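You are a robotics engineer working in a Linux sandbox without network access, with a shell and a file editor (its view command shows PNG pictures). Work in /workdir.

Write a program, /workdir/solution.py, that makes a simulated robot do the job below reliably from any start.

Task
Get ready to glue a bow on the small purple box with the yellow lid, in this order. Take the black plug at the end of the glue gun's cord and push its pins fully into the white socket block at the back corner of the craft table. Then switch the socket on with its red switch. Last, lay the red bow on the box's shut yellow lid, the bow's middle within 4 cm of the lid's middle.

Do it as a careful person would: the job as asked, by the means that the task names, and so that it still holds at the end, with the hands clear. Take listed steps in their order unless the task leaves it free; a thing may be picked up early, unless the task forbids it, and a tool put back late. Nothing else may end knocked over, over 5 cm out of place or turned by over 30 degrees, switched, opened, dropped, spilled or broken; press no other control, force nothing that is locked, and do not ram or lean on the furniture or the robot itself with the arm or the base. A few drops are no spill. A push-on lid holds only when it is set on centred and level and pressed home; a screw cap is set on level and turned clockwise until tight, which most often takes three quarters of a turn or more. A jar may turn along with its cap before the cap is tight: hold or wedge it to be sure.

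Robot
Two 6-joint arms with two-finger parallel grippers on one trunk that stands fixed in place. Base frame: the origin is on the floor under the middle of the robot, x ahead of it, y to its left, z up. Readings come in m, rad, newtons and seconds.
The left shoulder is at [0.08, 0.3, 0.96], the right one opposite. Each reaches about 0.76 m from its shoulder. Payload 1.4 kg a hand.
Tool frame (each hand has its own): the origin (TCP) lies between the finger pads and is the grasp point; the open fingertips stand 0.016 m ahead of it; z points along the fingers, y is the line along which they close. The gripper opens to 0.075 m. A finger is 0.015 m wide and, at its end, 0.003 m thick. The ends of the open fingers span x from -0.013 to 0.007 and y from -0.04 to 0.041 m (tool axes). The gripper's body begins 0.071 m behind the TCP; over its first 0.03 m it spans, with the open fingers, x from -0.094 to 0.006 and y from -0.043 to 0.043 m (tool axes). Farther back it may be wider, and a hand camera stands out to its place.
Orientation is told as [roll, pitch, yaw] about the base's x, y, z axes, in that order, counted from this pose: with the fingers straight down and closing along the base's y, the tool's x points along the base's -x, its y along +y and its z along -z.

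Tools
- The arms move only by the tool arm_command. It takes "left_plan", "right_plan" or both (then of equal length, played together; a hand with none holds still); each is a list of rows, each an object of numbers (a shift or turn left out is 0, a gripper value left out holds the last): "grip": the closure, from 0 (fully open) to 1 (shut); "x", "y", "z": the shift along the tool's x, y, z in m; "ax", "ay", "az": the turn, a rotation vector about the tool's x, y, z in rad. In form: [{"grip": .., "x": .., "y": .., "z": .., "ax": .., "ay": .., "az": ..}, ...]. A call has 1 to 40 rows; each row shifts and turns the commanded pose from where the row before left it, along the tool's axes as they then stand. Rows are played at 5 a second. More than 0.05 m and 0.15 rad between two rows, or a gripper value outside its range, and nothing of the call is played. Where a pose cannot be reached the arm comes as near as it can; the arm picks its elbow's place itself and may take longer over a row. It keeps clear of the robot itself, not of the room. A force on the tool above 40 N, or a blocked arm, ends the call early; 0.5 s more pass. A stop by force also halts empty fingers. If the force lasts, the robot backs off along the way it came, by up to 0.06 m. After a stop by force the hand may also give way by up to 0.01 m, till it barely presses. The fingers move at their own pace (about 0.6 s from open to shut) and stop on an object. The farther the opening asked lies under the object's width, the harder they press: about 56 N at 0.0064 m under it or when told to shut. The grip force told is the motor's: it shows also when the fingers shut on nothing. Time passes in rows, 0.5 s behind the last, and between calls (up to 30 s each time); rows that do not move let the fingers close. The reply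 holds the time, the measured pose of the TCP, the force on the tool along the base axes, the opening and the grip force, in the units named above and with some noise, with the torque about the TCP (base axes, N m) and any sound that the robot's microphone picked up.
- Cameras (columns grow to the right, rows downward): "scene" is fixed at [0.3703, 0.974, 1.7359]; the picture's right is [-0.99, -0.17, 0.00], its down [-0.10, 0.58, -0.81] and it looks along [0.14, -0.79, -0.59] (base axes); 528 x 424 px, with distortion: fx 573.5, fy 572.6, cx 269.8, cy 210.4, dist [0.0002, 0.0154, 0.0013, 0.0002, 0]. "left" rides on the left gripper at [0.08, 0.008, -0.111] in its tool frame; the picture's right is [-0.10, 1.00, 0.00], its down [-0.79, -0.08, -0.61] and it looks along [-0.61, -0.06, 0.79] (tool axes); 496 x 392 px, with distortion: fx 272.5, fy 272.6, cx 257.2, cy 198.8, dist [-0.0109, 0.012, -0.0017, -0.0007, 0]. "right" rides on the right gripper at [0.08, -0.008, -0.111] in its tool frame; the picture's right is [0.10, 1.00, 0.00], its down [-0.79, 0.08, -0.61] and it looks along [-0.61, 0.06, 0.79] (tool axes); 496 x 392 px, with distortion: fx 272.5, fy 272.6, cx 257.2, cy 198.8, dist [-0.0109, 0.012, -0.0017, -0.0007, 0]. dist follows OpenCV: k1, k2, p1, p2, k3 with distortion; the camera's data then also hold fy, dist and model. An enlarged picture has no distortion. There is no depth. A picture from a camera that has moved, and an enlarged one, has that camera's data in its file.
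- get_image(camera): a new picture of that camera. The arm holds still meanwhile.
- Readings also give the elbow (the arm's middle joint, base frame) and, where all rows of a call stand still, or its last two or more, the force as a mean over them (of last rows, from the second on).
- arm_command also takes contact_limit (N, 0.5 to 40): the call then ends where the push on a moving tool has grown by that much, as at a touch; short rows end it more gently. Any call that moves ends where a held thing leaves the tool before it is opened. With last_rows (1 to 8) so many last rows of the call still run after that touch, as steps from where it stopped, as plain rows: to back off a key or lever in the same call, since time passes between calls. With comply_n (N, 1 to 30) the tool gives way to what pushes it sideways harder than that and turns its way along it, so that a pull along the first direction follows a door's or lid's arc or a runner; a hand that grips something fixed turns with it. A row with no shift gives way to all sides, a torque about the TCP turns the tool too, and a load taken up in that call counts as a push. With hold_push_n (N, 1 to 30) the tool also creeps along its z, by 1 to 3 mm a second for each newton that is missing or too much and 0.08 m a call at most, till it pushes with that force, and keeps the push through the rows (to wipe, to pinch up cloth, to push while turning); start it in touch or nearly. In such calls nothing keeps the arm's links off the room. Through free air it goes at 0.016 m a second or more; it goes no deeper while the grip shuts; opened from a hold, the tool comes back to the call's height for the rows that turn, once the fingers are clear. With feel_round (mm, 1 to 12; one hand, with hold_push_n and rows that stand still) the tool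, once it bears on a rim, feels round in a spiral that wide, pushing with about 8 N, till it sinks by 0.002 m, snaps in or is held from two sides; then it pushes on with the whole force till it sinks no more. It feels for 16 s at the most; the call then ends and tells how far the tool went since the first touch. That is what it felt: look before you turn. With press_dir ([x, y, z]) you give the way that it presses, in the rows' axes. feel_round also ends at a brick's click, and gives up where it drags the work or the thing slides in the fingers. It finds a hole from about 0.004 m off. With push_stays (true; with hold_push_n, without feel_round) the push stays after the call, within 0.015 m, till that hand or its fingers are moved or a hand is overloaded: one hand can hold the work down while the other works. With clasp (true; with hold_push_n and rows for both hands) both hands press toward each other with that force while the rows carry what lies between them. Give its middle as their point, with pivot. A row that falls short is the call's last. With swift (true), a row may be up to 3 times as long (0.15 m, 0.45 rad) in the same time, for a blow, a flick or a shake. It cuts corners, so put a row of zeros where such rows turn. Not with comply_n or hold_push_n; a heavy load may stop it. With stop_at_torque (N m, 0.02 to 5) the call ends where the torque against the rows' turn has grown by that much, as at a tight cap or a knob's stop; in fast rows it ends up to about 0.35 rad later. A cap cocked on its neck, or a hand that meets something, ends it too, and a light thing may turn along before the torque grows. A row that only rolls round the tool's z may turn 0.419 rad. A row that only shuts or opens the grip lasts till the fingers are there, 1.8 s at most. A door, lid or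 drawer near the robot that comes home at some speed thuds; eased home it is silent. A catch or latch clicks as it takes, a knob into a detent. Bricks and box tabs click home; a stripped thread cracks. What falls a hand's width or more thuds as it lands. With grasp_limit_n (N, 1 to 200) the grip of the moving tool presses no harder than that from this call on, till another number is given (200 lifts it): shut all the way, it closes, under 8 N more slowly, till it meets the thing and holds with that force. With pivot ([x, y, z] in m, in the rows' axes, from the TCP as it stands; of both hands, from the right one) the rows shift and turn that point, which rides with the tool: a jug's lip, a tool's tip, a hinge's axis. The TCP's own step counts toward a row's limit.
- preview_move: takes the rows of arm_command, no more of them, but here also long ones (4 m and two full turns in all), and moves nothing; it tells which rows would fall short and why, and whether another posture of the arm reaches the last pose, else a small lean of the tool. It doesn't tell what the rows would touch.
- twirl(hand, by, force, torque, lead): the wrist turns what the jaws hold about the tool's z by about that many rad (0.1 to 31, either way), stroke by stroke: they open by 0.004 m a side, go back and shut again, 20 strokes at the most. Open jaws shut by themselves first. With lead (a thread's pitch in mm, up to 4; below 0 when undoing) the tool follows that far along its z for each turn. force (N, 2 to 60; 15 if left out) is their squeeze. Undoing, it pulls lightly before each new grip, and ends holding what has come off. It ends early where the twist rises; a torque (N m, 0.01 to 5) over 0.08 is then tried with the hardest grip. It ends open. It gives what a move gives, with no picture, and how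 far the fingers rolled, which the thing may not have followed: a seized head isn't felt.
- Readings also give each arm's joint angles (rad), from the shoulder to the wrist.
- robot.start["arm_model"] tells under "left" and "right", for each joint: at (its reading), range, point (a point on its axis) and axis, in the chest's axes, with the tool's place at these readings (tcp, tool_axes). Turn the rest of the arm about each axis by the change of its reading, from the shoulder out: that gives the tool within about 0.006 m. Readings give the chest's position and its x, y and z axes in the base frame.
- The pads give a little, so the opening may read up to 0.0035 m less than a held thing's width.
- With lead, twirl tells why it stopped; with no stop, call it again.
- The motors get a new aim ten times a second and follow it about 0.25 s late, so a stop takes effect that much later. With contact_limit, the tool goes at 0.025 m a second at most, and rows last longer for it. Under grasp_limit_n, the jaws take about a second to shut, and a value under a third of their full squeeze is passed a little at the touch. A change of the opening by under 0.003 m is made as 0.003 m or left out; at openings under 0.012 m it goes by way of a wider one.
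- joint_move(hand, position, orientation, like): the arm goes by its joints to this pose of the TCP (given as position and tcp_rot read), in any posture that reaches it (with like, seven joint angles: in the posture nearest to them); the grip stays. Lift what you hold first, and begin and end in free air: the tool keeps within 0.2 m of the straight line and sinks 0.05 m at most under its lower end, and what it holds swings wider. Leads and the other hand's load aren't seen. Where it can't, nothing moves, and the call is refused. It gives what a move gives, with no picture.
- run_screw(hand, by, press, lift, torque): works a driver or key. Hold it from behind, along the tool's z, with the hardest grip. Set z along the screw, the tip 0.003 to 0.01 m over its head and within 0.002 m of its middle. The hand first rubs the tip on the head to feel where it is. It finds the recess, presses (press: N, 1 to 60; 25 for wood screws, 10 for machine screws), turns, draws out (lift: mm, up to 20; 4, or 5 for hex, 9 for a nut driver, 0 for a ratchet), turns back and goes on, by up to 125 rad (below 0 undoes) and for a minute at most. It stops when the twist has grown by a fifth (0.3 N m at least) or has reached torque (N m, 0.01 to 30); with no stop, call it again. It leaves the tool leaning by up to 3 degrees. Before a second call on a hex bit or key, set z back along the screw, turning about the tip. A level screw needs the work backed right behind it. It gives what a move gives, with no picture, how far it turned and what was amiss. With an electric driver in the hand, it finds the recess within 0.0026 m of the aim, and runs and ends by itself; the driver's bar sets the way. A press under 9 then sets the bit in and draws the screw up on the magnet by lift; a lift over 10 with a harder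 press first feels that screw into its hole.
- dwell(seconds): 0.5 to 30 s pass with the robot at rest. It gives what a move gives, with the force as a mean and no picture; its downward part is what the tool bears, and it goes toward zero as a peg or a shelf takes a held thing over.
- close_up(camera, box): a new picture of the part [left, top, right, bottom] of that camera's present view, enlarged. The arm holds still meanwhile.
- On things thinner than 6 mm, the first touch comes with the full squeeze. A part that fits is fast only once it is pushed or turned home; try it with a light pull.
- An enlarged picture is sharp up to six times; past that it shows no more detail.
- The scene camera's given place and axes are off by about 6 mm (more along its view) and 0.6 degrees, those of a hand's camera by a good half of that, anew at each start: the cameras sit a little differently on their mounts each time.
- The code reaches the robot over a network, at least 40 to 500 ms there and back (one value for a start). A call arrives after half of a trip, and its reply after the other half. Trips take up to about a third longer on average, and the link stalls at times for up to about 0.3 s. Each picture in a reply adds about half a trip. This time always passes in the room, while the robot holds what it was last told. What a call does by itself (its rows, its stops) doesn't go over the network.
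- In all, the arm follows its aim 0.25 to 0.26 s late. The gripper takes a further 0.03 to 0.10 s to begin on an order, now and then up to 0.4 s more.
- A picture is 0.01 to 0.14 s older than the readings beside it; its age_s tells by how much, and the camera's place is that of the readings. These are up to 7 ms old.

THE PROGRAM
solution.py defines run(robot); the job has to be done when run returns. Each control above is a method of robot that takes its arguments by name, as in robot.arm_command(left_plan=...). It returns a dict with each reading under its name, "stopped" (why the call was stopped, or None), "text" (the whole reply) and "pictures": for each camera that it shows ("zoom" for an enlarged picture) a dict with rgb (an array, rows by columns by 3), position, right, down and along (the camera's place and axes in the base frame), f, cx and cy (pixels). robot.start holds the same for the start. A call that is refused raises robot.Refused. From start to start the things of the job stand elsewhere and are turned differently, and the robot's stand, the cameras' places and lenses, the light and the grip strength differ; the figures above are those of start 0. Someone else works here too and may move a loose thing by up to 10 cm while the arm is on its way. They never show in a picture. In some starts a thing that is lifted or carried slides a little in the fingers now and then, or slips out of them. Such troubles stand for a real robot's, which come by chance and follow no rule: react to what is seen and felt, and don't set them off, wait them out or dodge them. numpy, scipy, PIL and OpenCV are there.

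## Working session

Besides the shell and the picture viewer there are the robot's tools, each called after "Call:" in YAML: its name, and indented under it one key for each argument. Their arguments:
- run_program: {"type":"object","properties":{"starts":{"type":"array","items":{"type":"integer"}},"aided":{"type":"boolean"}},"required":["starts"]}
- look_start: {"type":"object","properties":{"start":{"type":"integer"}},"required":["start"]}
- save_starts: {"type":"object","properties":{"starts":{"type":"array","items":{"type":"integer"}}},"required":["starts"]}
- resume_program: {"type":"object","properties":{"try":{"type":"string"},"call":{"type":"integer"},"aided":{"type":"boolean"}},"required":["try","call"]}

Start 0 reads:
clock: 0.0
left_position: [0.3986, 0.3004, 0.8856]
left_tcp_rot: [-0.005, -0.009, 0.0]
left_force: [-0.5, 0.4, 1.4]
left_ft_torque: [-0.03, 0.02, -0.01]
left_finger_gap: 0.075
left_finger_force: 0.0
left_joint angles: [-0.003, 0.464, 0.0, 1.627, 1.042, 1.566, -0.003]
left_elbow: [0.198, 0.2998, 1.196]
right_position: [0.3027, -0.3017, 0.8846]
right_tcp_rot: [-0.004, 0.012, 0.001]
right_force: [-1.0, -0.5, 0.1]
right_ft_torque: [-0.01, 0.02, 0.0]
right_finger_gap: 0.075
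right_finger_force: 0.1
right_joint angles: [-0.003, 0.14, 0.0, 2.066, 0.948, 1.574, -0.005]
right_elbow: [0.117, -0.3001, 1.2212]
chest position: [-0.0001, 0.0001, 0.9599]
chest axes: [[1.0, 0.0, 0.0], [0.0, 1.0, 0.0], [0.0, 0.0, 1.0]]
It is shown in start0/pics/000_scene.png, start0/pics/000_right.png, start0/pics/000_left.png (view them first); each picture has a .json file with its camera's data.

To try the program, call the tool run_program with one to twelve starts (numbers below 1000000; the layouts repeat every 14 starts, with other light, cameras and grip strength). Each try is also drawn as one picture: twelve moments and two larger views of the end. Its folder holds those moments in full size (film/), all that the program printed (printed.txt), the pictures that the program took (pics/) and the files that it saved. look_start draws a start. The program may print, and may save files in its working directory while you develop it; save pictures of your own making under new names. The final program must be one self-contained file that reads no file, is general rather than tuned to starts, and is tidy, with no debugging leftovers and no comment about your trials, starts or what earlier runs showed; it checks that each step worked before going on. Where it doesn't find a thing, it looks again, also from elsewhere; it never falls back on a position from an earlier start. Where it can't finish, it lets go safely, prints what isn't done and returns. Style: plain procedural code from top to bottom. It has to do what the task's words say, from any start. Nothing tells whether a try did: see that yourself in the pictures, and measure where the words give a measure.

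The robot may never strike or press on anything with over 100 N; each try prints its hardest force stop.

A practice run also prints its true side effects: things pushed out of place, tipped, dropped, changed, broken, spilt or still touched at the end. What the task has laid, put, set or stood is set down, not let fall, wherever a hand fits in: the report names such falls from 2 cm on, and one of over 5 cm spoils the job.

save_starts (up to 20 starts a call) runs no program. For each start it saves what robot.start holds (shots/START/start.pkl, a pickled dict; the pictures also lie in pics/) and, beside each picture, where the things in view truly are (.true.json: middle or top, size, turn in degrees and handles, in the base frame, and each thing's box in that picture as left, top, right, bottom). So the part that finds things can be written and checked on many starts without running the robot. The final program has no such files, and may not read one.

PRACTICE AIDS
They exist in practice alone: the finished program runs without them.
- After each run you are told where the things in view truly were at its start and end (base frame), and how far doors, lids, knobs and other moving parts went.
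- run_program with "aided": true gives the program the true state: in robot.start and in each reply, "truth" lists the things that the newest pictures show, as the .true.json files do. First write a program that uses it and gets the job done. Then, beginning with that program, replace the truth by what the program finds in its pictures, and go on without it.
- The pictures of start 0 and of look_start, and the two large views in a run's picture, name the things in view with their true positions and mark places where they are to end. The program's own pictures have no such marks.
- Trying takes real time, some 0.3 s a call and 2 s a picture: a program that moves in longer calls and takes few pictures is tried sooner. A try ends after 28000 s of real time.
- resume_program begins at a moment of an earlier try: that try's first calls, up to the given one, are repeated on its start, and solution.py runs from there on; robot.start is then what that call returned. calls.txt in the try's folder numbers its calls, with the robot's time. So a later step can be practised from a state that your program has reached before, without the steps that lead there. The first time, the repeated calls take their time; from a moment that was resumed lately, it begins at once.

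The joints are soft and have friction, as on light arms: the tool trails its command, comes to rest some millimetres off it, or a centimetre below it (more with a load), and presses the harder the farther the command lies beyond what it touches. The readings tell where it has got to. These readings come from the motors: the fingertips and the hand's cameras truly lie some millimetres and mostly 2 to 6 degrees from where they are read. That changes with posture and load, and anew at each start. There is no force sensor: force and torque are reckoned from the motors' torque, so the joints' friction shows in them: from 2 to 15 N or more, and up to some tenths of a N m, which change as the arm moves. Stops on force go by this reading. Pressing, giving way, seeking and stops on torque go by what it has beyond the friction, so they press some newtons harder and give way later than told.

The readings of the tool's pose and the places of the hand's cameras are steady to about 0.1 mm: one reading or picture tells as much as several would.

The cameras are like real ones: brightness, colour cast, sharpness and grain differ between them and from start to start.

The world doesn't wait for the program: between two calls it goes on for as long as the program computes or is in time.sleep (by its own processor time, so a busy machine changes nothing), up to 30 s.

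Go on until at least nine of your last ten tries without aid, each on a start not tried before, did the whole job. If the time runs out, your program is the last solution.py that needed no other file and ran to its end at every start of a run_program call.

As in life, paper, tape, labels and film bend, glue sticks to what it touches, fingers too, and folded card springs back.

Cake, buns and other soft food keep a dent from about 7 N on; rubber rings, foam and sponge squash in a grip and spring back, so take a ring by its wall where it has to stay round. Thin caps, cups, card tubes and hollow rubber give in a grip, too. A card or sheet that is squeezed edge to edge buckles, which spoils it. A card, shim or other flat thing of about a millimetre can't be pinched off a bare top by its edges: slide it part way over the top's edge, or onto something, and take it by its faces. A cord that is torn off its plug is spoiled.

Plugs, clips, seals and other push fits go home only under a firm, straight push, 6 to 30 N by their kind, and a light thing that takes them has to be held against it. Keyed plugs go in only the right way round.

```bash
cd /workdir; ls -laR . | head -50; cat start0/pics/*.json; nproc; free -g; python3 -c "import cv2, scipy, numpy; print(cv2.__version__, scipy.__version__, numpy.__version__)"
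```

```text
.:
total 16
drwxr-xr-x  4 agent agent 4096 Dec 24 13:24 .
drwxr-xr-x 22 root  root  4096 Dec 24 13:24 ..
drwxr-xr-x  2 agent agent 4096 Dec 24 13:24 pics
drwxr-xr-x  3 agent agent 4096 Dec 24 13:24 start0

./pics:
total 8
drwxr-xr-x 2 agent agent 4096 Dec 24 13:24 .
drwxr-xr-x 4 agent agent 4096 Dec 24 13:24 ..

./start0:
total 12
drwxr-xr-x 3 agent agent 4096 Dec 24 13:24 .
drwxr-xr-x 4 agent agent 4096 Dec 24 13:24 ..
drwxr-xr-x 2 agent agent 4096 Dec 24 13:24 pics

./start0/pics:
total 936
drwxr-xr-x 2 agent agent   4096 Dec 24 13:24 .
drwxr-xr-x 3 agent agent   4096 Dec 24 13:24 ..
-rw-r--r-- 1 agent agent    278 Jan  1  1970 000_left.json
-rw-r--r-- 1 agent agent 303733 Jan  1  1970 000_left.png
-rw-r--r-- 1 agent agent    278 Jan  1  1970 000_right.json
-rw-r--r-- 1 agent agent 274221 Jan  1  1970 000_right.png
-rw-r--r-- 1 agent agent    275 Jan  1  1970 000_scene.json
-rw-r--r-- 1 agent agent 355555 Jan  1  1970 000_scene.png
{"position": [0.3176, 0.3102, 0.9965], "right": [0.0974, 0.9952, -0.0048], "down": [0.7815, -0.0735, 0.6196], "along": [0.6163, -0.064, -0.7849], "f": 272.5, "cx": 257.2, "cy": 198.8, "fy": 272.6, "dist": [-0.0109, 0.012, -0.0017, -0.0007, 0], "model": "radial", "age_s": 0.024}{"position": [0.224, -0.3101, 0.9963], "right": [-0.0987, 0.9951, -0.0031], "down": [0.7936, 0.0807, 0.6031], "along": [0.6004, 0.0571, -0.7977], "f": 272.5, "cx": 257.2, "cy": 198.8, "fy": 272.6, "dist": [-0.0109, 0.012, -0.0017, -0.0007, 0], "model": "radial", "age_s": 0.054}{"position": [0.3703, 0.974, 1.7359], "right": [-0.9857, -0.1683, 0.0], "down": [-0.0996, 0.5833, -0.8062], "along": [0.1356, -0.7947, -0.5917], "f": 573.5, "cx": 269.8, "cy": 210.4, "fy": 572.6, "dist": [0.0002, 0.0154, 0.0013, 0.0002, 0], "model": "radial", "age_s": 0.046}2
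               total        used        free      shared  buff/cache   available
Mem:               3           0           3           0           0           3
Swap:              0           0           0
4.12.0 1.16.1 2.3.5
```

View /workdir/start0/pics/000_scene.png

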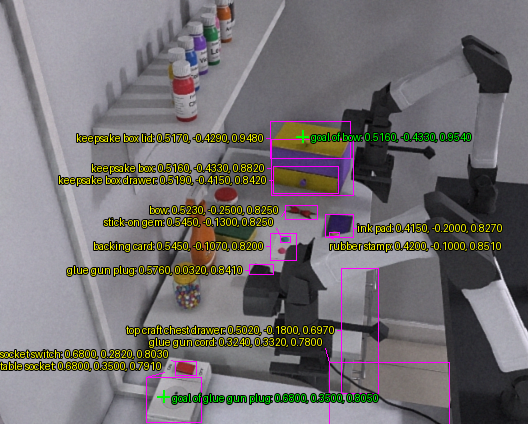

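View /workdir/start0/pics/000_right.png

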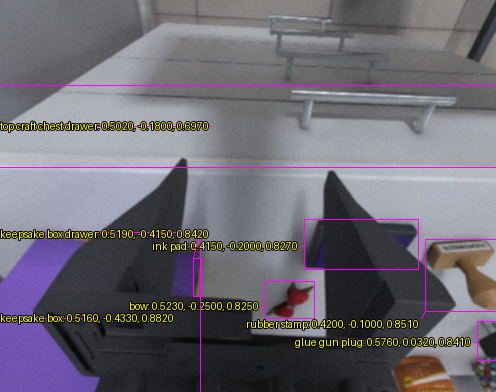

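View /workdir/start0/pics/000_left.png

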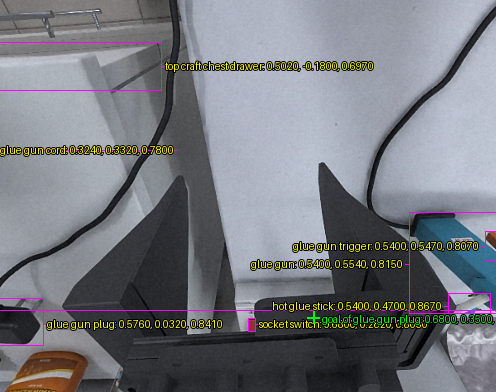

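Call:
save_starts:
  starts: [0,1,2,3,4,5,6,7,8,9,10,11,12,13,14,15,16,17,18,19]

```text
shots/0: start.pkl, pics/000_scene.true.json, pics/000_right.true.json, pics/000_left.true.json
shots/1: start.pkl, pics/000_scene.true.json, pics/000_right.true.json, pics/000_left.true.json
shots/2: start.pkl, pics/000_scene.true.json, pics/000_right.true.json, pics/000_left.true.json
shots/3: start.pkl, pics/000_scene.true.json, pics/000_right.true.json, pics/000_left.true.json
shots/4: start.pkl, pics/000_scene.true.json, pics/000_right.true.json, pics/000_left.true.json
shots/5: start.pkl, pics/000_scene.true.json, pics/000_right.true.json, pics/000_left.true.json
shots/6: start.pkl, pics/000_scene.true.json, pics/000_right.true.json, pics/000_left.true.json
shots/7: start.pkl, pics/000_scene.true.json, pics/000_right.true.json, pics/000_left.true.json
shots/8: start.pkl, pics/000_scene.true.json, pics/000_right.true.json, pics/000_left.true.json
shots/9: start.pkl, pics/000_scene.true.json, pics/000_right.true.json, pics/000_left.true.json
shots/10: start.pkl, pics/000_scene.true.json, pics/000_right.true.json, pics/000_left.true.json
shots/11: start.pkl, pics/000_scene.true.json, pics/000_right.true.json, pics/000_left.true.json
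shots/12: start.pkl, pics/000_scene.true.json, pics/000_right.true.json, pics/000_left.true.json
shots/13: start.pkl, pics/000_scene.true.json, pics/000_right.true.json, pics/000_left.true.json
shots/14: start.pkl, pics/000_scene.true.json, pics/000_right.true.json, pics/000_left.true.json
shots/15: start.pkl, pics/000_scene.true.json, pics/000_right.true.json, pics/000_left.true.json
shots/16: start.pkl, pics/000_scene.true.json, pics/000_right.true.json, pics/000_left.true.json
shots/17: start.pkl, pics/000_scene.true.json, pics/000_right.true.json, pics/000_left.true.json
shots/18: start.pkl, pics/000_scene.true.json, pics/000_right.true.json, pics/000_left.true.json
shots/19: start.pkl, pics/000_scene.true.json, pics/000_right.true.json, pics/000_left.true.json
```

Call:
look_start:
  start: 1

```text
clock: 0.0
left_position: [0.3977, 0.2975, 0.8846]
left_tcp_rot: [-0.007, -0.003, -0.01]
left_force: [-0.9, 0.2, 0.0]
left_ft_torque: [0.01, -0.03, -0.01]
left_finger_gap: 0.075
left_finger_force: 0.0
left_joint angles: [0.003, 0.466, 0.0, 1.628, 1.042, 1.564, -0.005]
left_elbow: [0.1991, 0.2991, 1.1961]
right_position: [0.3034, -0.2986, 0.8841]
right_tcp_rot: [0.009, 0.011, 0.007]
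right_force: [0.7, 0.3, 0.7]
right_ft_torque: [0.03, 0.03, 0.02]
right_finger_gap: 0.075
right_finger_force: 0.1
right_joint angles: [0.002, 0.141, 0.0, 2.066, 0.944, 1.562, -0.005]
right_elbow: [0.1169, -0.2999, 1.221]
chest position: [-0.0001, 0.0001, 0.96]
chest axes: [[1.0, 0.0, 0.0], [0.0, 1.0, 0.0], [0.0, 0.0, 1.0]]
pictures: runs/002_start1/pics/000_scene.png, runs/002_start1/pics/000_right.png, runs/002_start1/pics/000_left.png
```

```bash
cd /workdir; ls shots/0 shots/0/pics; cat shots/0/pics/000_scene.true.json; echo; python3 -c "
import pickle
d=pickle.load(open('shots/0/start.pkl','rb'))
for k,v in d.items():
    if k=='pictures':
        for c,p in v.items(): print(c,{a:(b.shape if hasattr(b,'shape') else b) for a,b in p.items()})
    else: print(k,repr(v))
"
```

```text
shots/0:
pics
start.pkl

shots/0/pics:
000_left.json
000_left.png
000_left.true.json
000_right.json
000_right.png
000_right.true.json
000_scene.json
000_scene.png
000_scene.true.json
{"time_s": 0.0, "things": [{"name": "glue gun plug", "centre": [0.576, 0.032, 0.841], "size": [0.036, 0.04, 0.043], "yaw": -101.0, "tilt": 1, "foot_top_z": [0.82, 0.863], "box": [249, 264, 273, 274]}, {"name": "table socket", "centre": [0.68, 0.35, 0.791], "size": [0.084, 0.084, 0.022], "yaw": -90.0, "tilt": 0, "foot_top_z": [0.78, 0.802], "box": [146, 377, 201, 422]}, {"name": "socket switch", "centre": [0.68, 0.282, 0.803], "moves": "turns", "axis": [0.0, 1.0, 0.0], "pivot": [0.68, 0.282, 0.802], "now": -11.0, "shut_open": [-11.0, 11.0], "box": [175, 361, 196, 375]}, {"name": "bow", "centre": [0.523, -0.25, 0.825], "size": [0.078, 0.026, 0.011], "yaw": 162.0, "tilt": 0, "foot_top_z": [0.82, 0.831], "box": [285, 205, 317, 219]}, {"name": "keepsake box", "centre": [0.516, -0.433, 0.882], "size": [0.2, 0.14, 0.125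], "yaw": 171.0, "tilt": 0, "foot_top_z": [0.82, 0.945], "box": [271, 139, 353, 195]}, {"name": "glue gun cord", "centre": [0.324, 0.332, 0.78], "corners": [[0.547, 0.038, 0.853], [0.54, 0.472, 0.767], [0.135, 0.471, 0.762], [0.127, 0.322, 0.763]], "top_z": 0.854, "box": [329, 362, 449, 428]}, {"name": "ink pad", "centre": [0.415, -0.2, 0.827], "size": [0.09, 0.06, 0.014], "yaw": -93.0, "tilt": 0, "foot_top_z": [0.82, 0.834], "box": [325, 214, 353, 237]}, {"name": "hot glue stick", "centre": [0.54, 0.47, 0.867], "moves": "slides", "axis": [0.0, 0.93, -0.37], "now": 0.0, "shut_open": [0.0, 0.049]}, {"name": "rubber stamp", "centre": [0.42, -0.1, 0.851], "size": [0.05, 0.026, 0.062], "yaw": -82.0, "tilt": 0, "foot_top_z": [0.82, 0.882], "box": [329, 232, 339, 236]}, {"name": "keepsake box drawer", "centre": [0.519, -0.415, 0.842], "handles": [[0.529, -0.346, 0.852]], "moves": "slides", "axis": [0.15, 0.99, 0.0], "now": 0.0, "shut_open": [0.0, 0.095], "box": [273, 166, 338, 193]}, {"name": "keepsake box lid", "centre": [0.517, -0.429, 0.948], "handles": [[0.524, -0.379, 0.967]], "moves": "turns", "axis": [0.99, -0.15, 0.0], "pivot": [0.505, -0.502, 0.946], "now": -0.0, "shut_open": [0.0, 110.0], "box": [270, 121, 350, 158]}, {"name": "glue gun", "centre": [0.54, 0.554, 0.815], "size": [0.164, 0.077, 0.112], "yaw": 90.0, "tilt": 0, "foot_top_z": [0.759, 0.872]}, {"name": "glue gun trigger", "centre": [0.54, 0.547, 0.807], "handles": [[0.54, 0.547, 0.793]], "moves": "turns", "axis": [-1.0, 0.0, 0.0], "pivot": [0.54, 0.549, 0.825], "now": -0.0, "shut_open": [0.0, 24.0]}, {"name": "top craft chest drawer", "centre": [0.502, -0.18, 0.697], "handles": [[0.312, -0.18, 0.715]], "moves": "slides", "axis": [-1.0, 0.0, 0.0], "now": 0.0, "shut_open": [0.0, 0.353], "box": [341, 268, 378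, 393]}, {"name": "stick-on gem", "centre": [0.545, -0.13, 0.825], "size": [0.022, 0.022, 0.007], "yaw": -90.0, "tilt": 0, "foot_top_z": [0.821, 0.828], "box": [280, 236, 290, 242]}, {"name": "backing card", "centre": [0.545, -0.107, 0.82], "size": [0.1, 0.05, 0.001], "yaw": -90.0, "tilt": 0, "foot_top_z": [0.82, 0.821], "box": [270, 233, 296, 260]}]}
stopped None
text 'clock: 0.0\nleft_position: [0.3986, 0.3004, 0.8856]\nleft_tcp_rot: [-0.005, -0.009, 0.0]\nleft_force: [-0.5, 0.4, 1.4]\nleft_ft_torque: [-0.03, 0.02, -0.01]\nleft_finger_gap: 0.075\nleft_finger_force: 0.0\nleft_joint angles: [-0.003, 0.464, 0.0, 1.627, 1.042, 1.566, -0.003]\nleft_elbow: [0.198, 0.2998, 1.196]\nright_position: [0.3027, -0.3017, 0.8846]\nright_tcp_rot: [-0.004, 0.012, 0.001]\nright_force: [-1.0, -0.5, 0.1]\nright_ft_torque: [-0.01, 0.02, 0.0]\nright_finger_gap: 0.075\nright_finger_force: 0.1\nright_joint angles: [-0.003, 0.14, 0.0, 2.066, 0.948, 1.574, -0.005]\nright_elbow: [0.117, -0.3001, 1.2212]\nchest position: [-0.0001, 0.0001, 0.9599]\nchest axes: [[1.0, 0.0, 0.0], [0.0, 1.0, 0.0], [0.0, 0.0, 1.0]]'
clock 0.0
left_position [0.3986, 0.3004, 0.8856]
left_tcp_rot [-0.005, -0.009, 0.0]
left_force [-0.5, 0.4, 1.4]
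left_ft_torque [-0.03, 0.02, -0.01]
left_finger_gap 0.075
left_finger_force 0.0
left_joint angles [-0.003, 0.464, 0.0, 1.627, 1.042, 1.566, -0.003]
left_elbow [0.198, 0.2998, 1.196]
right_position [0.3027, -0.3017, 0.8846]
right_tcp_rot [-0.004, 0.012, 0.001]
right_force [-1.0, -0.5, 0.1]
right_ft_torque [-0.01, 0.02, 0.0]
right_finger_gap 0.075
right_finger_force 0.1
right_joint angles [-0.003, 0.14, 0.0, 2.066, 0.948, 1.574, -0.005]
right_elbow [0.117, -0.3001, 1.2212]
chest position [-0.0001, 0.0001, 0.9599]
chest axes [[1.0, 0.0, 0.0], [0.0, 1.0, 0.0], [0.0, 0.0, 1.0]]
scene {'position': (3,), 'right': (3,), 'down': (3,), 'along': (3,), 'f': 573.5, 'cx': 269.8, 'cy': 210.4, 'fy': 572.6, 'dist': (5,), 'model': 'radial', 'age_s': 0.046, 'rgb': (424, 528, 3)}
right {'position': (3,), 'right': (3,), 'down': (3,), 'along': (3,), 'f': 272.5, 'cx': 257.2, 'cy': 198.8, 'fy': 272.6, 'dist': (5,), 'model': 'radial', 'age_s': 0.054, 'rgb': (392, 496, 3)}
left {'position': (3,), 'right': (3,), 'down': (3,), 'along': (3,), 'f': 272.5, 'cx': 257.2, 'cy': 198.8, 'fy': 272.6, 'dist': (5,), 'model': 'radial', 'age_s': 0.024, 'rgb': (392, 496, 3)}
arm_model {'left': {'at': [-0.00384, 0.46426, 0.0, 1.62665, 1.04283, 1.56486, -0.00401], 'range': [[-2.58309, 3.01942], [-1.53589, 2.05949], [0.0, 0.0], [0.03491, 3.05433], [-1.53589, 1.53589], [0.03491, 3.10669], [-2.05949, 2.05949]], 'point': [[0.06, 0.3, -0.0409], [0.08, 0.3001, 0.0], [0.08, 0.3001, 0.0], [0.1982, 0.3005, 0.2361], [0.4406, 0.3014, 0.1664], [0.4807, 0.3016, 0.0927], [0.4415, 0.3012, 0.0571]], 'axis': [[0.0, 0.0, -1.0], [-0.0038, 1.0, 0.0], [0.0, 0.0, 0.0], [-0.0038, 1.0, 0.0], [-0.0038, 1.0, 0.0], [1.0, 0.0038, 0.0079], [-0.008, 0.0059, 1.0]], 'slides': [False, False, False, False, False, False, False], 'tcp': [0.3985, 0.3005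, -0.0743], 'tool_axes': [[-1.0, 0.0003, -0.008], [0.0003, 1.0, -0.0059], [0.008, -0.0059, -1.0]]}, 'right': {'at': [-0.00384, 0.14032, 0.0, 2.0663, 0.94702, 1.57481, -0.00506], 'range': [[-2.58309, 3.01942], [-1.53589, 2.05949], [0.0, 0.0], [0.03491, 3.05433], [-1.53589, 1.53589], [0.03491, 3.10669], [-2.05949, 2.05949]], 'point': [[0.06, -0.3, -0.0409], [0.08, -0.3001, 0.0], [0.08, -0.3001, 0.0], [0.1169, -0.3002, 0.2614], [0.3497, -0.3011, 0.1642], [0.3883, -0.3013, 0.0897], [0.3484, -0.3013, 0.0549]], 'axis': [[0.0, 0.0, 1.0], [0.0039, 1.0, 0.0], [0.0, 0.0, 0.0], [0.0039, 1.0, 0.0], [0.0039, 1.0, 0.0], [-0.9999, 0.0039, 0.012], [-0.012, -0.004, -0.9999]], 'slides': [False, False, False, False, False, False, False], 'tcp': [0.3028, -0.3018, -0.0755], 'tool_axes': [[-0.9999, -0.0011, 0.012], [-0.0012, 1.0, -0.004], [-0.012, -0.004, -0.9999]]}}
```

View /workdir/runs/002_start1/pics/000_scene.png

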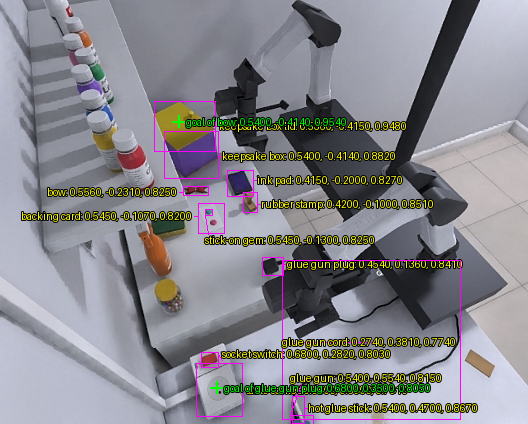

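```bash
cd /workdir; cat > tab.py <<'E'
import json,pickle,numpy as np,cv2
for s in range(20):
    T={}
    for c in ['scene','left','right']:
        for t in json.load(open(f'shots/{s}/pics/000_{c}.true.json'))['things']: T.setdefault(t['name'],t)
    d=pickle.load(open(f'shots/{s}/start.pkl','rb'))
    p=d['pictures']['scene']
    print('==',s,'cam',p['position'],p['along'],p['f'],p['rgb'].shape, d['pictures']['left']['f'],d['pictures']['left']['rgb'].shape,d['left_position'],d['right_position'],d['chest position'])
    for n in ['glue gun plug','table socket','socket switch','bow','keepsake box','keepsake box lid','glue gun']:
        t=T.get(n)
        if t: print('  ',n,t['centre'],t.get('size'),t.get('yaw'),t.get('tilt'),t.get('axis'),t.get('now'),t.get('handles'))
    t=T.get('glue gun cord')
    if t: print('   cord',t['corners'])
    print('   ',[(n,T[n]['centre']) for n in T if n not in ['glue gun plug','table socket','socket switch','bow','keepsake box','keepsake box lid','glue gun','glue gun cord','keepsake box drawer','glue gun trigger','hot glue stick']])
E
python3 tab.py
python3 - <<'E'
import pickle,numpy as np,cv2
for k in range(3):
    ims=[]
    for s in range(k*6,k*6+6):
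        d=pickle.load(open(f'/workdir/shots/{s}/start.pkl','rb'))
        im=cv2.resize(d['pictures']['scene']['rgb'],(528,424))[:,:,::-1].copy()
        cv2.putText(im,str(s),(5,20),0,0.7,(0,0,255),2)
        ims.append(im)
    cv2.imwrite(f'/workdir/pics/m{k}.png',np.vstack([np.hstack(ims[:3]),np.hstack(ims[3:])]))
E
```

```text
== 0 cam [0.3703 0.974  1.7359] [ 0.1356 -0.7947 -0.5917] 573.5 (424, 528, 3) 272.5 (392, 496, 3) [0.3986, 0.3004, 0.8856] [0.3027, -0.3017, 0.8846] [-0.0001, 0.0001, 0.9599]
   glue gun plug [0.576, 0.032, 0.841] [0.036, 0.04, 0.043] -101.0 1 None None None
   table socket [0.68, 0.35, 0.791] [0.084, 0.084, 0.022] -90.0 0 None None None
   socket switch [0.68, 0.282, 0.803] None None None [0.0, 1.0, 0.0] -11.0 None
   bow [0.523, -0.25, 0.825] [0.078, 0.026, 0.011] 162.0 0 None None None
   keepsake box [0.516, -0.433, 0.882] [0.2, 0.14, 0.125] 171.0 0 None None None
   keepsake box lid [0.517, -0.429, 0.948] None None None [0.99, -0.15, 0.0] -0.0 [[0.524, -0.379, 0.967]]
   glue gun [0.54, 0.554, 0.815] [0.164, 0.077, 0.112] 90.0 0 None None None
   cord [[0.547, 0.038, 0.853], [0.54, 0.472, 0.767], [0.135, 0.471, 0.762], [0.127, 0.322, 0.763]]
    [('ink pad', [0.415, -0.2, 0.827]), ('rubber stamp', [0.42, -0.1, 0.851]), ('top craft chest drawer', [0.502, -0.18, 0.697]), ('stick-on gem', [0.545, -0.13, 0.825]), ('backing card', [0.545, -0.107, 0.82])]
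== 1 cam [0.6364 0.5517 1.6905] [-0.2409 -0.5565 -0.7952] 353.4 (424, 528, 3) 272.5 (392, 496, 3) [0.3977, 0.2975, 0.8846] [0.3034, -0.2986, 0.8841] [-0.0001, 0.0001, 0.96]
   glue gun plug [0.454, 0.136, 0.841] [0.036, 0.04, 0.043] -95.0 3 None None None
   table socket [0.68, 0.35, 0.791] [0.084, 0.084, 0.022] -90.0 0 None None None
   socket switch [0.68, 0.282, 0.803] None None None [0.0, 1.0, 0.0] -11.0 None
   bow [0.556, -0.231, 0.825] [0.078, 0.026, 0.011] -18.0 0 None None None
   keepsake box [0.54, -0.414, 0.882] [0.2, 0.14, 0.125] -71.0 0 None None None
   keepsake box lid [0.536, -0.415, 0.948] None None None [-0.33, 0.95, 0.0] -0.0 [[0.488, -0.432, 0.967]]
   glue gun [0.54, 0.554, 0.815] [0.164, 0.077, 0.112] 90.0 0 None None None
   cord [[0.54, 0.472, 0.767], [0.093, 0.493, 0.762], [0.046, 0.378, 0.763], [0.424, 0.138, 0.854]]
    [('ink pad', [0.415, -0.2, 0.827]), ('rubber stamp', [0.42, -0.1, 0.851]), ('top craft chest drawer', [0.502, -0.18, 0.697]), ('stick-on gem', [0.545, -0.13, 0.825]), ('backing card', [0.545, -0.107, 0.82])]
== 2 cam [0.217  0.2936 2.2372] [ 0.1739 -0.2565 -0.9508] 565.6 (424, 528, 3) 272.5 (392, 496, 3) [0.3983, 0.3004, 0.887] [0.3888, -0.2208, 0.8857] [0.0001, -0.0002, 0.96]
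   glue gun plug [0.391, 0.03, 0.841] [0.036, 0.04, 0.043] -28.0 3 None None None
   table socket [0.63, 0.35, 0.791] [0.084, 0.084, 0.022] -90.0 0 None None None
   socket switch [0.63, 0.282, 0.803] None None None [0.0, 1.0, 0.0] -11.0 None
   bow [0.501, -0.23, 0.825] [0.078, 0.026, 0.011] -4.0 0 None None None
   keepsake box [0.444, -0.415, 0.882] [0.2, 0.14, 0.125] 17.0 0 None None None
   keepsake box lid [0.445, -0.419, 0.948] None None None [-0.95, -0.3, 0.0] -0.0 [[0.46, -0.468, 0.967]]
   glue gun [0.49, 0.554, 0.815] [0.164, 0.077, 0.112] 90.0 0 None None None
   cord [[0.49, 0.472, 0.767], [0.08, 0.503, 0.763], [0.079, 0.268, 0.763], [0.365, -0.015, 0.852]]
    [('ink pad', [0.365, -0.2, 0.827]), ('rubber stamp', [0.37, -0.1, 0.851]), ('stick-on gem', [0.495, -0.13, 0.825]), ('backing card', [0.495, -0.107, 0.82]), ('top craft chest drawer', [0.452, -0.18, 0.697]), ('sponge', [0.62, -0.12, 0.836])]
== 3 cam [0.0345 1.2252 2.0523] [ 0.236  -0.7505 -0.6173] 573.5 (424, 528, 3) 272.5 (392, 496, 3) [0.3942, 0.3028, 0.888] [0.4983, -0.3005, 0.8753] [0.0, -0.0002, 0.96]
   glue gun plug [0.435, 0.149, 0.841] [0.036, 0.04, 0.043] -28.0 0 None None None
   table socket [0.63, 0.35, 0.791] [0.084, 0.084, 0.022] -90.0 0 None None None
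   socket switch [0.63, 0.282, 0.803] None None None [0.0, 1.0, 0.0] -11.0 None
   bow [0.426, -0.208, 0.825] [0.078, 0.026, 0.011] 95.0 0 None None None
   keepsake box [0.38, -0.451, 0.882] [0.2, 0.14, 0.125] 125.0 0 None None None
   keepsake box lid [0.383, -0.449, 0.948] None None None [0.58, -0.82, 0.0] -0.0 [[0.425, -0.419, 0.967]]
   glue gun [0.49, 0.554, 0.815] [0.164, 0.077, 0.112] 90.0 0 None None None
   cord [[0.49, 0.472, 0.767], [0.046, 0.504, 0.762], [0.013, 0.376, 0.763], [0.409, 0.104, 0.849]]
    [('stick-on gem', [0.495, -0.13, 0.825]), ('dial', [0.67, -0.23, 0.868]), ('kitchen timer', [0.67, -0.23, 0.837]), ('backing card', [0.495, -0.107, 0.82]), ('top craft chest drawer', [0.452, -0.18, 0.697]), ('sponge', [0.62, -0.12, 0.836])]
== 4 cam [0.0228 1.3216 1.9372] [ 0.3352 -0.7662 -0.5483] 573.5 (424, 528, 3) 272.5 (392, 496, 3) [0.3977, 0.2998, 0.8854] [0.3059, -0.301, 0.8842] [0.0001, -0.0001, 0.9601]
   glue gun plug [0.479, 0.118, 0.841] [0.036, 0.04, 0.043] 74.0 0 None None None
   table socket [0.68, 0.4, 0.791] [0.084, 0.084, 0.022] -90.0 0 None None None
   socket switch [0.68, 0.332, 0.803] None None None [0.0, 1.0, 0.0] -11.0 None
   bow [0.621, -0.223, 0.825] [0.078, 0.026, 0.011] -55.0 0 None None None
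   keepsake box [0.499, -0.423, 0.882] [0.2, 0.14, 0.125] -98.0 0 None None None
   keepsake box lid [0.495, -0.422, 0.948] None None None [0.14, 0.99, 0.0] -0.0 [[0.445, -0.415, 0.967]]
   glue gun [0.54, 0.604, 0.815] [0.164, 0.077, 0.112] 90.0 0 None None None
   cord [[0.54, 0.522, 0.767], [0.15, 0.521, 0.762], [0.137, 0.398, 0.763], [0.534, 0.109, 0.846]]
    [('ink pad', [0.415, -0.15, 0.827]), ('rubber stamp', [0.42, -0.05, 0.851]), ('top craft chest drawer', [0.502, -0.13, 0.697]), ('backing card', [0.545, -0.057, 0.82]), ('bead jar', [0.72, 0.17, 0.866]), ('bead jar lid', [0.72, 0.17, 0.909])]
== 5 cam [0.5906 0.4897 1.7459] [-0.2179 -0.5156 -0.8287] 337.8 (424, 528, 3) 272.5 (392, 496, 3) [0.3966, 0.2997, 0.8844] [0.4955, -0.2972, 0.8737] [0.0001, -0.0001, 0.9601]
   glue gun plug [0.445, 0.138, 0.841] [0.036, 0.04, 0.043] 163.0 3 None None None
   table socket [0.63, 0.35, 0.791] [0.084, 0.084, 0.022] -90.0 0 None None None
   socket switch [0.63, 0.282, 0.803] None None None [0.0, 1.0, 0.0] -11.0 None
   bow [0.51, -0.214, 0.825] [0.078, 0.026, 0.011] 48.0 0 None None None
   keepsake box [0.438, -0.476, 0.882] [0.2, 0.14, 0.125] -108.0 0 None None None
   keepsake box lid [0.434, -0.475, 0.948] None None None [0.31, 0.95, 0.0] -0.0 [[0.386, -0.459, 0.967]]
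   cord [[0.49, 0.472, 0.767], [0.083, 0.473, 0.762], [0.053, 0.331, 0.762], [0.454, 0.167, 0.851]]
    [('ink pad', [0.365, -0.2, 0.827]), ('stick-on gem', [0.495, -0.13, 0.825]), ('dial', [0.67, -0.23, 0.868]), ('kitchen timer', [0.67, -0.23, 0.837]), ('backing card', [0.495, -0.107, 0.82]), ('top craft chest drawer', [0.452, -0.18, 0.697])]
== 6 cam [ 0.202  -0.3296  1.8963] [ 0.2323  0.215  -0.9486] 351.0 (424, 528, 3) 272.5 (392, 496, 3) [0.3973, 0.2987, 0.8844] [0.399, -0.2976, 0.8754] [-0.0002, -0.0, 0.9598]
   glue gun plug [0.431, 0.054, 0.841] [0.036, 0.04, 0.043] -124.0 0 None None None
   table socket [0.58, 0.35, 0.791] [0.084, 0.084, 0.022] -90.0 0 None None None
   socket switch [0.58, 0.282, 0.803] None None None [0.0, 1.0, 0.0] -11.0 None
   bow [0.397, -0.238, 0.825] [0.078, 0.026, 0.011] 121.0 0 None None None
   keepsake box [0.412, -0.444, 0.882] [0.2, 0.14, 0.125] 170.0 0 None None None
   keepsake box lid [0.413, -0.44, 0.948] None None None [0.99, -0.17, 0.0] -0.0 [[0.421, -0.39, 0.967]]
   cord [[0.44, 0.472, 0.767], [0.033, 0.476, 0.762], [0.003, 0.338, 0.763], [0.406, 0.071, 0.853]]
    [('ink pad', [0.315, -0.2, 0.827]), ('stick-on gem', [0.445, -0.13, 0.825]), ('backing card', [0.445, -0.107, 0.82]), ('top craft chest drawer', [0.402, -0.18, 0.697]), ('rubber stamp', [0.32, -0.1, 0.851]), ('dial', [0.62, -0.23, 0.868]), ('kitchen timer', [0.62, -0.23, 0.837])]
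== 7 cam [0.3526 0.6016 1.7234] [ 0.1822 -0.632  -0.7533] 399.4 (424, 528, 3) 272.5 (392, 496, 3) [0.3934, 0.3011, 0.888] [0.397, -0.3029, 0.8845] [0.0001, 0.0, 0.96]
   glue gun plug [0.535, 0.14, 0.841] [0.036, 0.04, 0.043] 154.0 1 None None None
   table socket [0.68, 0.4, 0.791] [0.084, 0.084, 0.022] -90.0 0 None None None
   socket switch [0.68, 0.332, 0.803] None None None [0.0, 1.0, 0.0] -11.0 None
   bow [0.426, -0.27, 0.825] [0.078, 0.026, 0.011] -45.0 0 None None None
   keepsake box [0.624, -0.43, 0.882] [0.2, 0.14, 0.125] -82.0 0 None None None
   keepsake box lid [0.62, -0.431, 0.948] None None None [-0.14, 0.99, 0.0] -0.0 [[0.57, -0.438, 0.967]]
   glue gun [0.54, 0.604, 0.815] [0.164, 0.077, 0.112] 90.0 0 None None None
   cord [[0.54, 0.522, 0.767], [0.139, 0.525, 0.762], [0.117, 0.387, 0.763], [0.548, 0.167, 0.853]]
    [('ink pad', [0.415, -0.15, 0.827]), ('rubber stamp', [0.42, -0.05, 0.851]), ('stick-on gem', [0.545, -0.08, 0.825]), ('top craft chest drawer', [0.502, -0.13, 0.697]), ('backing card', [0.545, -0.057, 0.82])]
== 8 cam [0.2459 0.4678 1.7714] [ 0.3467 -0.4654 -0.8144] 432.7 (424, 528, 3) 272.5 (392, 496, 3) [0.3974, 0.3002, 0.8851] [0.3064, -0.3005, 0.8846] [0.0001, -0.0002, 0.96]
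   glue gun plug [0.424, 0.13, 0.841] [0.036, 0.04, 0.043] -133.0 1 None None None
   table socket [0.68, 0.35, 0.791] [0.084, 0.084, 0.022] -90.0 0 None None None
   socket switch [0.68, 0.282, 0.803] None None None [0.0, 1.0, 0.0] -11.0 None
   bow [0.636, -0.24, 0.825] [0.078, 0.026, 0.011] -74.0 0 None None None
   keepsake box [0.502, -0.421, 0.882] [0.2, 0.14, 0.125] -98.0 0 None None None
   keepsake box lid [0.498, -0.42, 0.948] None None None [0.13, 0.99, 0.0] -0.0 [[0.447, -0.414, 0.967]]
   glue gun [0.54, 0.554, 0.815] [0.164, 0.077, 0.112] 90.0 0 None None None
   cord [[0.54, 0.472, 0.767], [0.121, 0.5, 0.762], [0.045, 0.378, 0.762], [0.402, 0.15, 0.853]]
    [('ink pad', [0.415, -0.2, 0.827]), ('rubber stamp', [0.42, -0.1, 0.851]), ('top craft chest drawer', [0.502, -0.18, 0.697]), ('stick-on gem', [0.545, -0.13, 0.825]), ('backing card', [0.545, -0.107, 0.82])]
== 9 cam [0.3523 0.1306 1.9243] [ 0.1388 -0.2255 -0.9643] 437.4 (424, 528, 3) 272.5 (392, 496, 3) [0.3979, 0.2975, 0.8865] [0.3889, -0.2232, 0.8851] [-0.0001, 0.0001, 0.9599]
   glue gun plug [0.425, 0.114, 0.841] [0.036, 0.04, 0.043] 54.0 0 None None None
   table socket [0.63, 0.35, 0.791] [0.084, 0.084, 0.022] -90.0 0 None None None
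   socket switch [0.63, 0.282, 0.803] None None None [0.0, 1.0, 0.0] -11.0 None
   bow [0.479, -0.18, 0.825] [0.078, 0.026, 0.011] -8.0 0 None None None
   keepsake box [0.471, -0.418, 0.882] [0.2, 0.14, 0.125] -15.0 0 None None None
   keepsake box lid [0.47, -0.422, 0.948] None None None [-0.97, 0.25, 0.0] -0.0 [[0.457, -0.471, 0.967]]
   glue gun [0.49, 0.554, 0.815] [0.164, 0.077, 0.112] 90.0 0 None None None
   cord [[0.49, 0.472, 0.767], [0.101, 0.474, 0.763], [0.092, 0.351, 0.763], [0.478, 0.089, 0.842]]
    [('ink pad', [0.365, -0.2, 0.827]), ('rubber stamp', [0.37, -0.1, 0.851]), ('stick-on gem', [0.495, -0.13, 0.825]), ('backing card', [0.495, -0.107, 0.82]), ('top craft chest drawer', [0.452, -0.18, 0.697]), ('sponge', [0.62, -0.12, 0.836])]
== 10 cam [0.3728 0.5464 1.7257] [ 0.1207 -0.5152 -0.8485] 469.3 (424, 528, 3) 272.5 (392, 496, 3) [0.3964, 0.2994, 0.8864] [0.3944, -0.3023, 0.8858] [-0.0001, -0.0001, 0.9601]
   glue gun plug [0.523, 0.078, 0.841] [0.036, 0.04, 0.043] -108.0 0 None None None
   table socket [0.58, 0.4, 0.791] [0.084, 0.084, 0.022] -90.0 0 None None None
   socket switch [0.58, 0.332, 0.803] None None None [0.0, 1.0, 0.0] -11.0 None
   bow [0.53, -0.151, 0.825] [0.078, 0.026, 0.011] -10.0 0 None None None
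   keepsake box [0.589, -0.394, 0.882] [0.2, 0.14, 0.125] -74.0 0 None None None
   keepsake box lid [0.585, -0.395, 0.948] None None None [-0.27, 0.96, 0.0] -0.0 [[0.536, -0.409, 0.967]]
   cord [[0.44, 0.522, 0.767], [0.121, 0.55, 0.762], [0.024, 0.407, 0.762], [0.495, 0.087, 0.853]]
    [('ink pad', [0.315, -0.15, 0.827]), ('stick-on gem', [0.445, -0.08, 0.825]), ('top craft chest drawer', [0.402, -0.13, 0.697]), ('dial', [0.62, -0.18, 0.868]), ('bead jar lid', [0.62, 0.17, 0.909]), ('bead jar', [0.62, 0.17, 0.866]), ('backing card', [0.445, -0.057, 0.82]), ('kitchen timer', [0.62, -0.18, 0.837])]
== 11 cam [-0.5482  1.0195  1.8074] [ 0.6417 -0.6001 -0.4776] 573.5 (424, 528, 3) 272.5 (392, 496, 3) [0.3978, 0.3008, 0.8859] [0.3888, -0.2239, 0.8849] [-0.0001, 0.0001, 0.96]
   glue gun plug [0.537, 0.111, 0.841] [0.036, 0.04, 0.043] 43.0 2 None None None
   table socket [0.63, 0.35, 0.791] [0.084, 0.084, 0.022] -90.0 0 None None None
   socket switch [0.63, 0.282, 0.803] None None None [0.0, 1.0, 0.0] -11.0 None
   bow [0.537, -0.234, 0.825] [0.078, 0.026, 0.011] -78.0 0 None None None
   keepsake box [0.501, -0.416, 0.882] [0.2, 0.14, 0.125] 112.0 0 None None None
   keepsake box lid [0.505, -0.415, 0.948] None None None [0.38, -0.92, 0.0] -0.0 [[0.552, -0.395, 0.967]]
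   glue gun [0.49, 0.554, 0.815] [0.164, 0.077, 0.112] 90.0 0 None None None
   cord [[0.572, 0.04, 0.837], [0.49, 0.472, 0.767], [0.133, 0.326, 0.763], [0.294, 0.021, 0.824]]
    [('ink pad', [0.365, -0.2, 0.827]), ('rubber stamp', [0.37, -0.1, 0.851]), ('stick-on gem', [0.495, -0.13, 0.825]), ('backing card', [0.495, -0.107, 0.82]), ('top craft chest drawer', [0.452, -0.18, 0.697]), ('sponge', [0.62, -0.12, 0.836])]
== 12 cam [0.4916 0.6561 1.5704] [-0.0289 -0.7342 -0.6784] 387.2 (424, 528, 3) 272.5 (392, 496, 3) [0.393, 0.3005, 0.8901] [0.3891, -0.2238, 0.885] [-0.0001, 0.0001, 0.9599]
   glue gun plug [0.49, 0.012, 0.841] [0.036, 0.04, 0.043] -162.0 0 None None None
   table socket [0.63, 0.35, 0.791] [0.084, 0.084, 0.022] -90.0 0 None None None
   socket switch [0.63, 0.282, 0.803] None None None [0.0, 1.0, 0.0] -11.0 None
   bow [0.525, -0.239, 0.825] [0.078, 0.026, 0.011] 102.0 0 None None None
   keepsake box [0.493, -0.4, 0.882] [0.2, 0.14, 0.125] 5.0 0 None None None
   keepsake box lid [0.493, -0.404, 0.948] None None None [-1.0, -0.09, 0.0] -0.0 [[0.498, -0.455, 0.967]]
   glue gun [0.49, 0.554, 0.815] [0.164, 0.077, 0.112] 90.0 0 None None None
   cord [[0.49, 0.472, 0.767], [0.084, 0.473, 0.762], [0.073, 0.328, 0.763], [0.481, 0.041, 0.853]]
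    [('ink pad', [0.365, -0.2, 0.827]), ('rubber stamp', [0.37, -0.1, 0.851]), ('stick-on gem', [0.495, -0.13, 0.825]), ('backing card', [0.495, -0.107, 0.82]), ('top craft chest drawer', [0.452, -0.18, 0.697]), ('sponge', [0.62, -0.12, 0.836])]
== 13 cam [0.1836 0.6844 1.5603] [ 0.3372 -0.6733 -0.658 ] 556.0 (424, 528, 3) 272.5 (392, 496, 3) [0.397, 0.3023, 0.8855] [0.3984, -0.2995, 0.8846] [-0.0001, 0.0001, 0.9599]
   glue gun plug [0.462, 0.134, 0.841] [0.036, 0.04, 0.043] -22.0 0 None None None
   table socket [0.58, 0.4, 0.791] [0.084, 0.084, 0.022] -90.0 0 None None None
   socket switch [0.58, 0.332, 0.803] None None None [0.0, 1.0, 0.0] -11.0 None
   bow [0.484, -0.186, 0.825] [0.078, 0.026, 0.011] -20.0 0 None None None
   keepsake box [0.592, -0.417, 0.882] [0.2, 0.14, 0.125] -24.0 0 None None None
   keepsake box lid [0.59, -0.421, 0.948] None None None [-0.92, 0.4, 0.0] -0.0 [[0.57, -0.467, 0.967]]
   glue gun [0.44, 0.604, 0.815] [0.164, 0.077, 0.112] 90.0 0 None None None
   cord [[0.44, 0.522, 0.767], [0.041, 0.528, 0.763], [0.026, 0.36, 0.762], [0.44, 0.086, 0.85]]
    [('ink pad', [0.315, -0.15, 0.827]), ('dial', [0.62, -0.18, 0.868]), ('top craft chest drawer', [0.402, -0.13, 0.697]), ('backing card', [0.445, -0.057, 0.82]), ('kitchen timer', [0.62, -0.18, 0.837]), ('bead jar lid', [0.62, 0.17, 0.909]), ('bead jar', [0.62, 0.17, 0.866]), ('rubber stamp', [0.32, -0.05, 0.851])]
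== 14 cam [0.2036 0.4782 1.7051] [ 0.3872 -0.5035 -0.7724] 420.5 (424, 528, 3) 272.5 (392, 496, 3) [0.3983, 0.2995, 0.8846] [0.3053, -0.3, 0.8843] [-0.0001, 0.0002, 0.96]
   glue gun plug [0.576, 0.032, 0.841] [0.036, 0.04, 0.043] -101.0 1 None None None
   table socket [0.68, 0.35, 0.791] [0.084, 0.084, 0.022] -90.0 0 None None None
   socket switch [0.68, 0.282, 0.803] None None None [0.0, 1.0, 0.0] -11.0 None
   bow [0.523, -0.25, 0.825] [0.078, 0.026, 0.011] 162.0 0 None None None
   keepsake box [0.516, -0.433, 0.882] [0.2, 0.14, 0.125] 171.0 0 None None None
   keepsake box lid [0.517, -0.429, 0.948] None None None [0.99, -0.15, 0.0] -0.0 [[0.524, -0.379, 0.967]]
   glue gun [0.54, 0.554, 0.815] [0.164, 0.077, 0.112] 90.0 0 None None None
   cord [[0.547, 0.038, 0.853], [0.54, 0.472, 0.767], [0.135, 0.471, 0.762], [0.127, 0.322, 0.763]]
    [('ink pad', [0.415, -0.2, 0.827]), ('rubber stamp', [0.42, -0.1, 0.851]), ('top craft chest drawer', [0.502, -0.18, 0.697]), ('stick-on gem', [0.545, -0.13, 0.825]), ('backing card', [0.545, -0.107, 0.82])]
== 15 cam [0.4757 0.4751 1.7785] [-0.023  -0.5315 -0.8467] 364.1 (424, 528, 3) 272.5 (392, 496, 3) [0.3976, 0.3012, 0.8842] [0.3031, -0.2998, 0.8843] [0.0001, 0.0, 0.96]
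   glue gun plug [0.454, 0.136, 0.841] [0.036, 0.04, 0.043] -95.0 3 None None None
   table socket [0.68, 0.35, 0.791] [0.084, 0.084, 0.022] -90.0 0 None None None
   socket switch [0.68, 0.282, 0.803] None None None [0.0, 1.0, 0.0] -11.0 None
   bow [0.556, -0.231, 0.825] [0.078, 0.026, 0.011] -18.0 0 None None None
   keepsake box [0.54, -0.414, 0.882] [0.2, 0.14, 0.125] -71.0 0 None None None
   keepsake box lid [0.536, -0.415, 0.948] None None None [-0.33, 0.95, 0.0] -0.0 [[0.488, -0.432, 0.967]]
   glue gun [0.54, 0.554, 0.815] [0.164, 0.077, 0.112] 90.0 0 None None None
   cord [[0.54, 0.472, 0.767], [0.093, 0.493, 0.762], [0.046, 0.378, 0.763], [0.424, 0.138, 0.854]]
    [('ink pad', [0.415, -0.2, 0.827]), ('rubber stamp', [0.42, -0.1, 0.851]), ('top craft chest drawer', [0.502, -0.18, 0.697]), ('stick-on gem', [0.545, -0.13, 0.825]), ('backing card', [0.545, -0.107, 0.82])]
== 16 cam [0.3023 0.0638 1.9377] [ 0.145  -0.1146 -0.9828] 394.1 (424, 528, 3) 272.5 (392, 496, 3) [0.3984, 0.2994, 0.8858] [0.3896, -0.2235, 0.8846] [0.0, 0.0001, 0.9598]
   glue gun plug [0.391, 0.03, 0.841] [0.036, 0.04, 0.043] -28.0 3 None None None
   table socket [0.63, 0.35, 0.791] [0.084, 0.084, 0.022] -90.0 0 None None None
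   socket switch [0.63, 0.282, 0.803] None None None [0.0, 1.0, 0.0] -11.0 None
   bow [0.501, -0.23, 0.825] [0.078, 0.026, 0.011] -4.0 0 None None None
   keepsake box [0.444, -0.415, 0.882] [0.2, 0.14, 0.125] 17.0 0 None None None
   keepsake box lid [0.445, -0.419, 0.948] None None None [-0.95, -0.3, 0.0] -0.0 [[0.46, -0.468, 0.967]]
   glue gun [0.49, 0.554, 0.815] [0.164, 0.077, 0.112] 90.0 0 None None None
   cord [[0.49, 0.472, 0.767], [0.08, 0.503, 0.763], [0.079, 0.268, 0.763], [0.365, -0.015, 0.852]]
    [('ink pad', [0.365, -0.2, 0.827]), ('rubber stamp', [0.37, -0.1, 0.851]), ('stick-on gem', [0.495, -0.13, 0.825]), ('backing card', [0.495, -0.107, 0.82]), ('top craft chest drawer', [0.452, -0.18, 0.697]), ('sponge', [0.62, -0.12, 0.836])]
== 17 cam [0.5837 0.5508 1.7015] [-0.1931 -0.5843 -0.7882] 347.4 (424, 528, 3) 272.5 (392, 496, 3) [0.3942, 0.3004, 0.8887] [0.4976, -0.2974, 0.8745] [0.0, 0.0002, 0.9599]
   glue gun plug [0.435, 0.149, 0.841] [0.036, 0.04, 0.043] -28.0 0 None None None
   table socket [0.63, 0.35, 0.791] [0.084, 0.084, 0.022] -90.0 0 None None None
   socket switch [0.63, 0.282, 0.803] None None None [0.0, 1.0, 0.0] -11.0 None
   bow [0.426, -0.208, 0.825] [0.078, 0.026, 0.011] 95.0 0 None None None
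   keepsake box [0.38, -0.451, 0.882] [0.2, 0.14, 0.125] 125.0 0 None None None
   keepsake box lid [0.383, -0.449, 0.948] None None None [0.58, -0.82, 0.0] -0.0 [[0.425, -0.419, 0.967]]
   cord [[0.49, 0.472, 0.767], [0.046, 0.504, 0.762], [0.013, 0.376, 0.763], [0.409, 0.104, 0.849]]
    [('ink pad', [0.365, -0.2, 0.827]), ('stick-on gem', [0.495, -0.13, 0.825]), ('dial', [0.67, -0.23, 0.868]), ('kitchen timer', [0.67, -0.23, 0.837]), ('backing card', [0.495, -0.107, 0.82]), ('sponge', [0.62, -0.12, 0.836])]
== 18 cam [0.086  1.0054 1.6951] [ 0.3969 -0.7436 -0.538 ] 573.5 (424, 528, 3) 272.5 (392, 496, 3) [0.398, 0.2987, 0.8853] [0.3053, -0.302, 0.8844] [0.0001, -0.0001, 0.96]
   glue gun plug [0.479, 0.118, 0.841] [0.036, 0.04, 0.043] 74.0 0 None None None
   table socket [0.68, 0.4, 0.791] [0.084, 0.084, 0.022] -90.0 0 None None None
   socket switch [0.68, 0.332, 0.803] None None None [0.0, 1.0, 0.0] -11.0 None
   bow [0.621, -0.223, 0.825] [0.078, 0.026, 0.011] -55.0 0 None None None
   keepsake box [0.499, -0.423, 0.882] [0.2, 0.14, 0.125] -98.0 0 None None None
   keepsake box lid [0.495, -0.422, 0.948] None None None [0.14, 0.99, 0.0] -0.0 [[0.445, -0.415, 0.967]]
   glue gun [0.54, 0.604, 0.815] [0.164, 0.077, 0.112] 90.0 0 None None None
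   cord [[0.54, 0.522, 0.767], [0.15, 0.521, 0.762], [0.137, 0.398, 0.763], [0.534, 0.109, 0.846]]
    [('ink pad', [0.415, -0.15, 0.827]), ('rubber stamp', [0.42, -0.05, 0.851]), ('top craft chest drawer', [0.502, -0.13, 0.697]), ('bead jar', [0.72, 0.17, 0.866]), ('bead jar lid', [0.72, 0.17, 0.909]), ('backing card', [0.545, -0.057, 0.82])]
== 19 cam [0.0647 1.0737 2.2044] [ 0.2327 -0.6695 -0.7054] 573.5 (424, 528, 3) 272.5 (392, 496, 3) [0.3966, 0.2974, 0.8849] [0.4957, -0.3012, 0.8742] [-0.0001, 0.0, 0.9601]
   glue gun plug [0.445, 0.138, 0.841] [0.036, 0.04, 0.043] 163.0 3 None None None
   table socket [0.63, 0.35, 0.791] [0.084, 0.084, 0.022] -90.0 0 None None None
   socket switch [0.63, 0.282, 0.803] None None None [0.0, 1.0, 0.0] -11.0 None
   bow [0.51, -0.214, 0.825] [0.078, 0.026, 0.011] 48.0 0 None None None
   keepsake box [0.438, -0.476, 0.882] [0.2, 0.14, 0.125] -108.0 0 None None None
   keepsake box lid [0.434, -0.475, 0.948] None None None [0.31, 0.95, 0.0] -0.0 [[0.386, -0.459, 0.967]]
   cord [[0.49, 0.472, 0.767], [0.083, 0.473, 0.762], [0.053, 0.331, 0.762], [0.454, 0.167, 0.851]]
    [('ink pad', [0.365, -0.2, 0.827]), ('stick-on gem', [0.495, -0.13, 0.825]), ('dial', [0.67, -0.23, 0.868]), ('kitchen timer', [0.67, -0.23, 0.837]), ('backing card', [0.495, -0.107, 0.82]), ('top craft chest drawer', [0.452, -0.18, 0.697])]
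```

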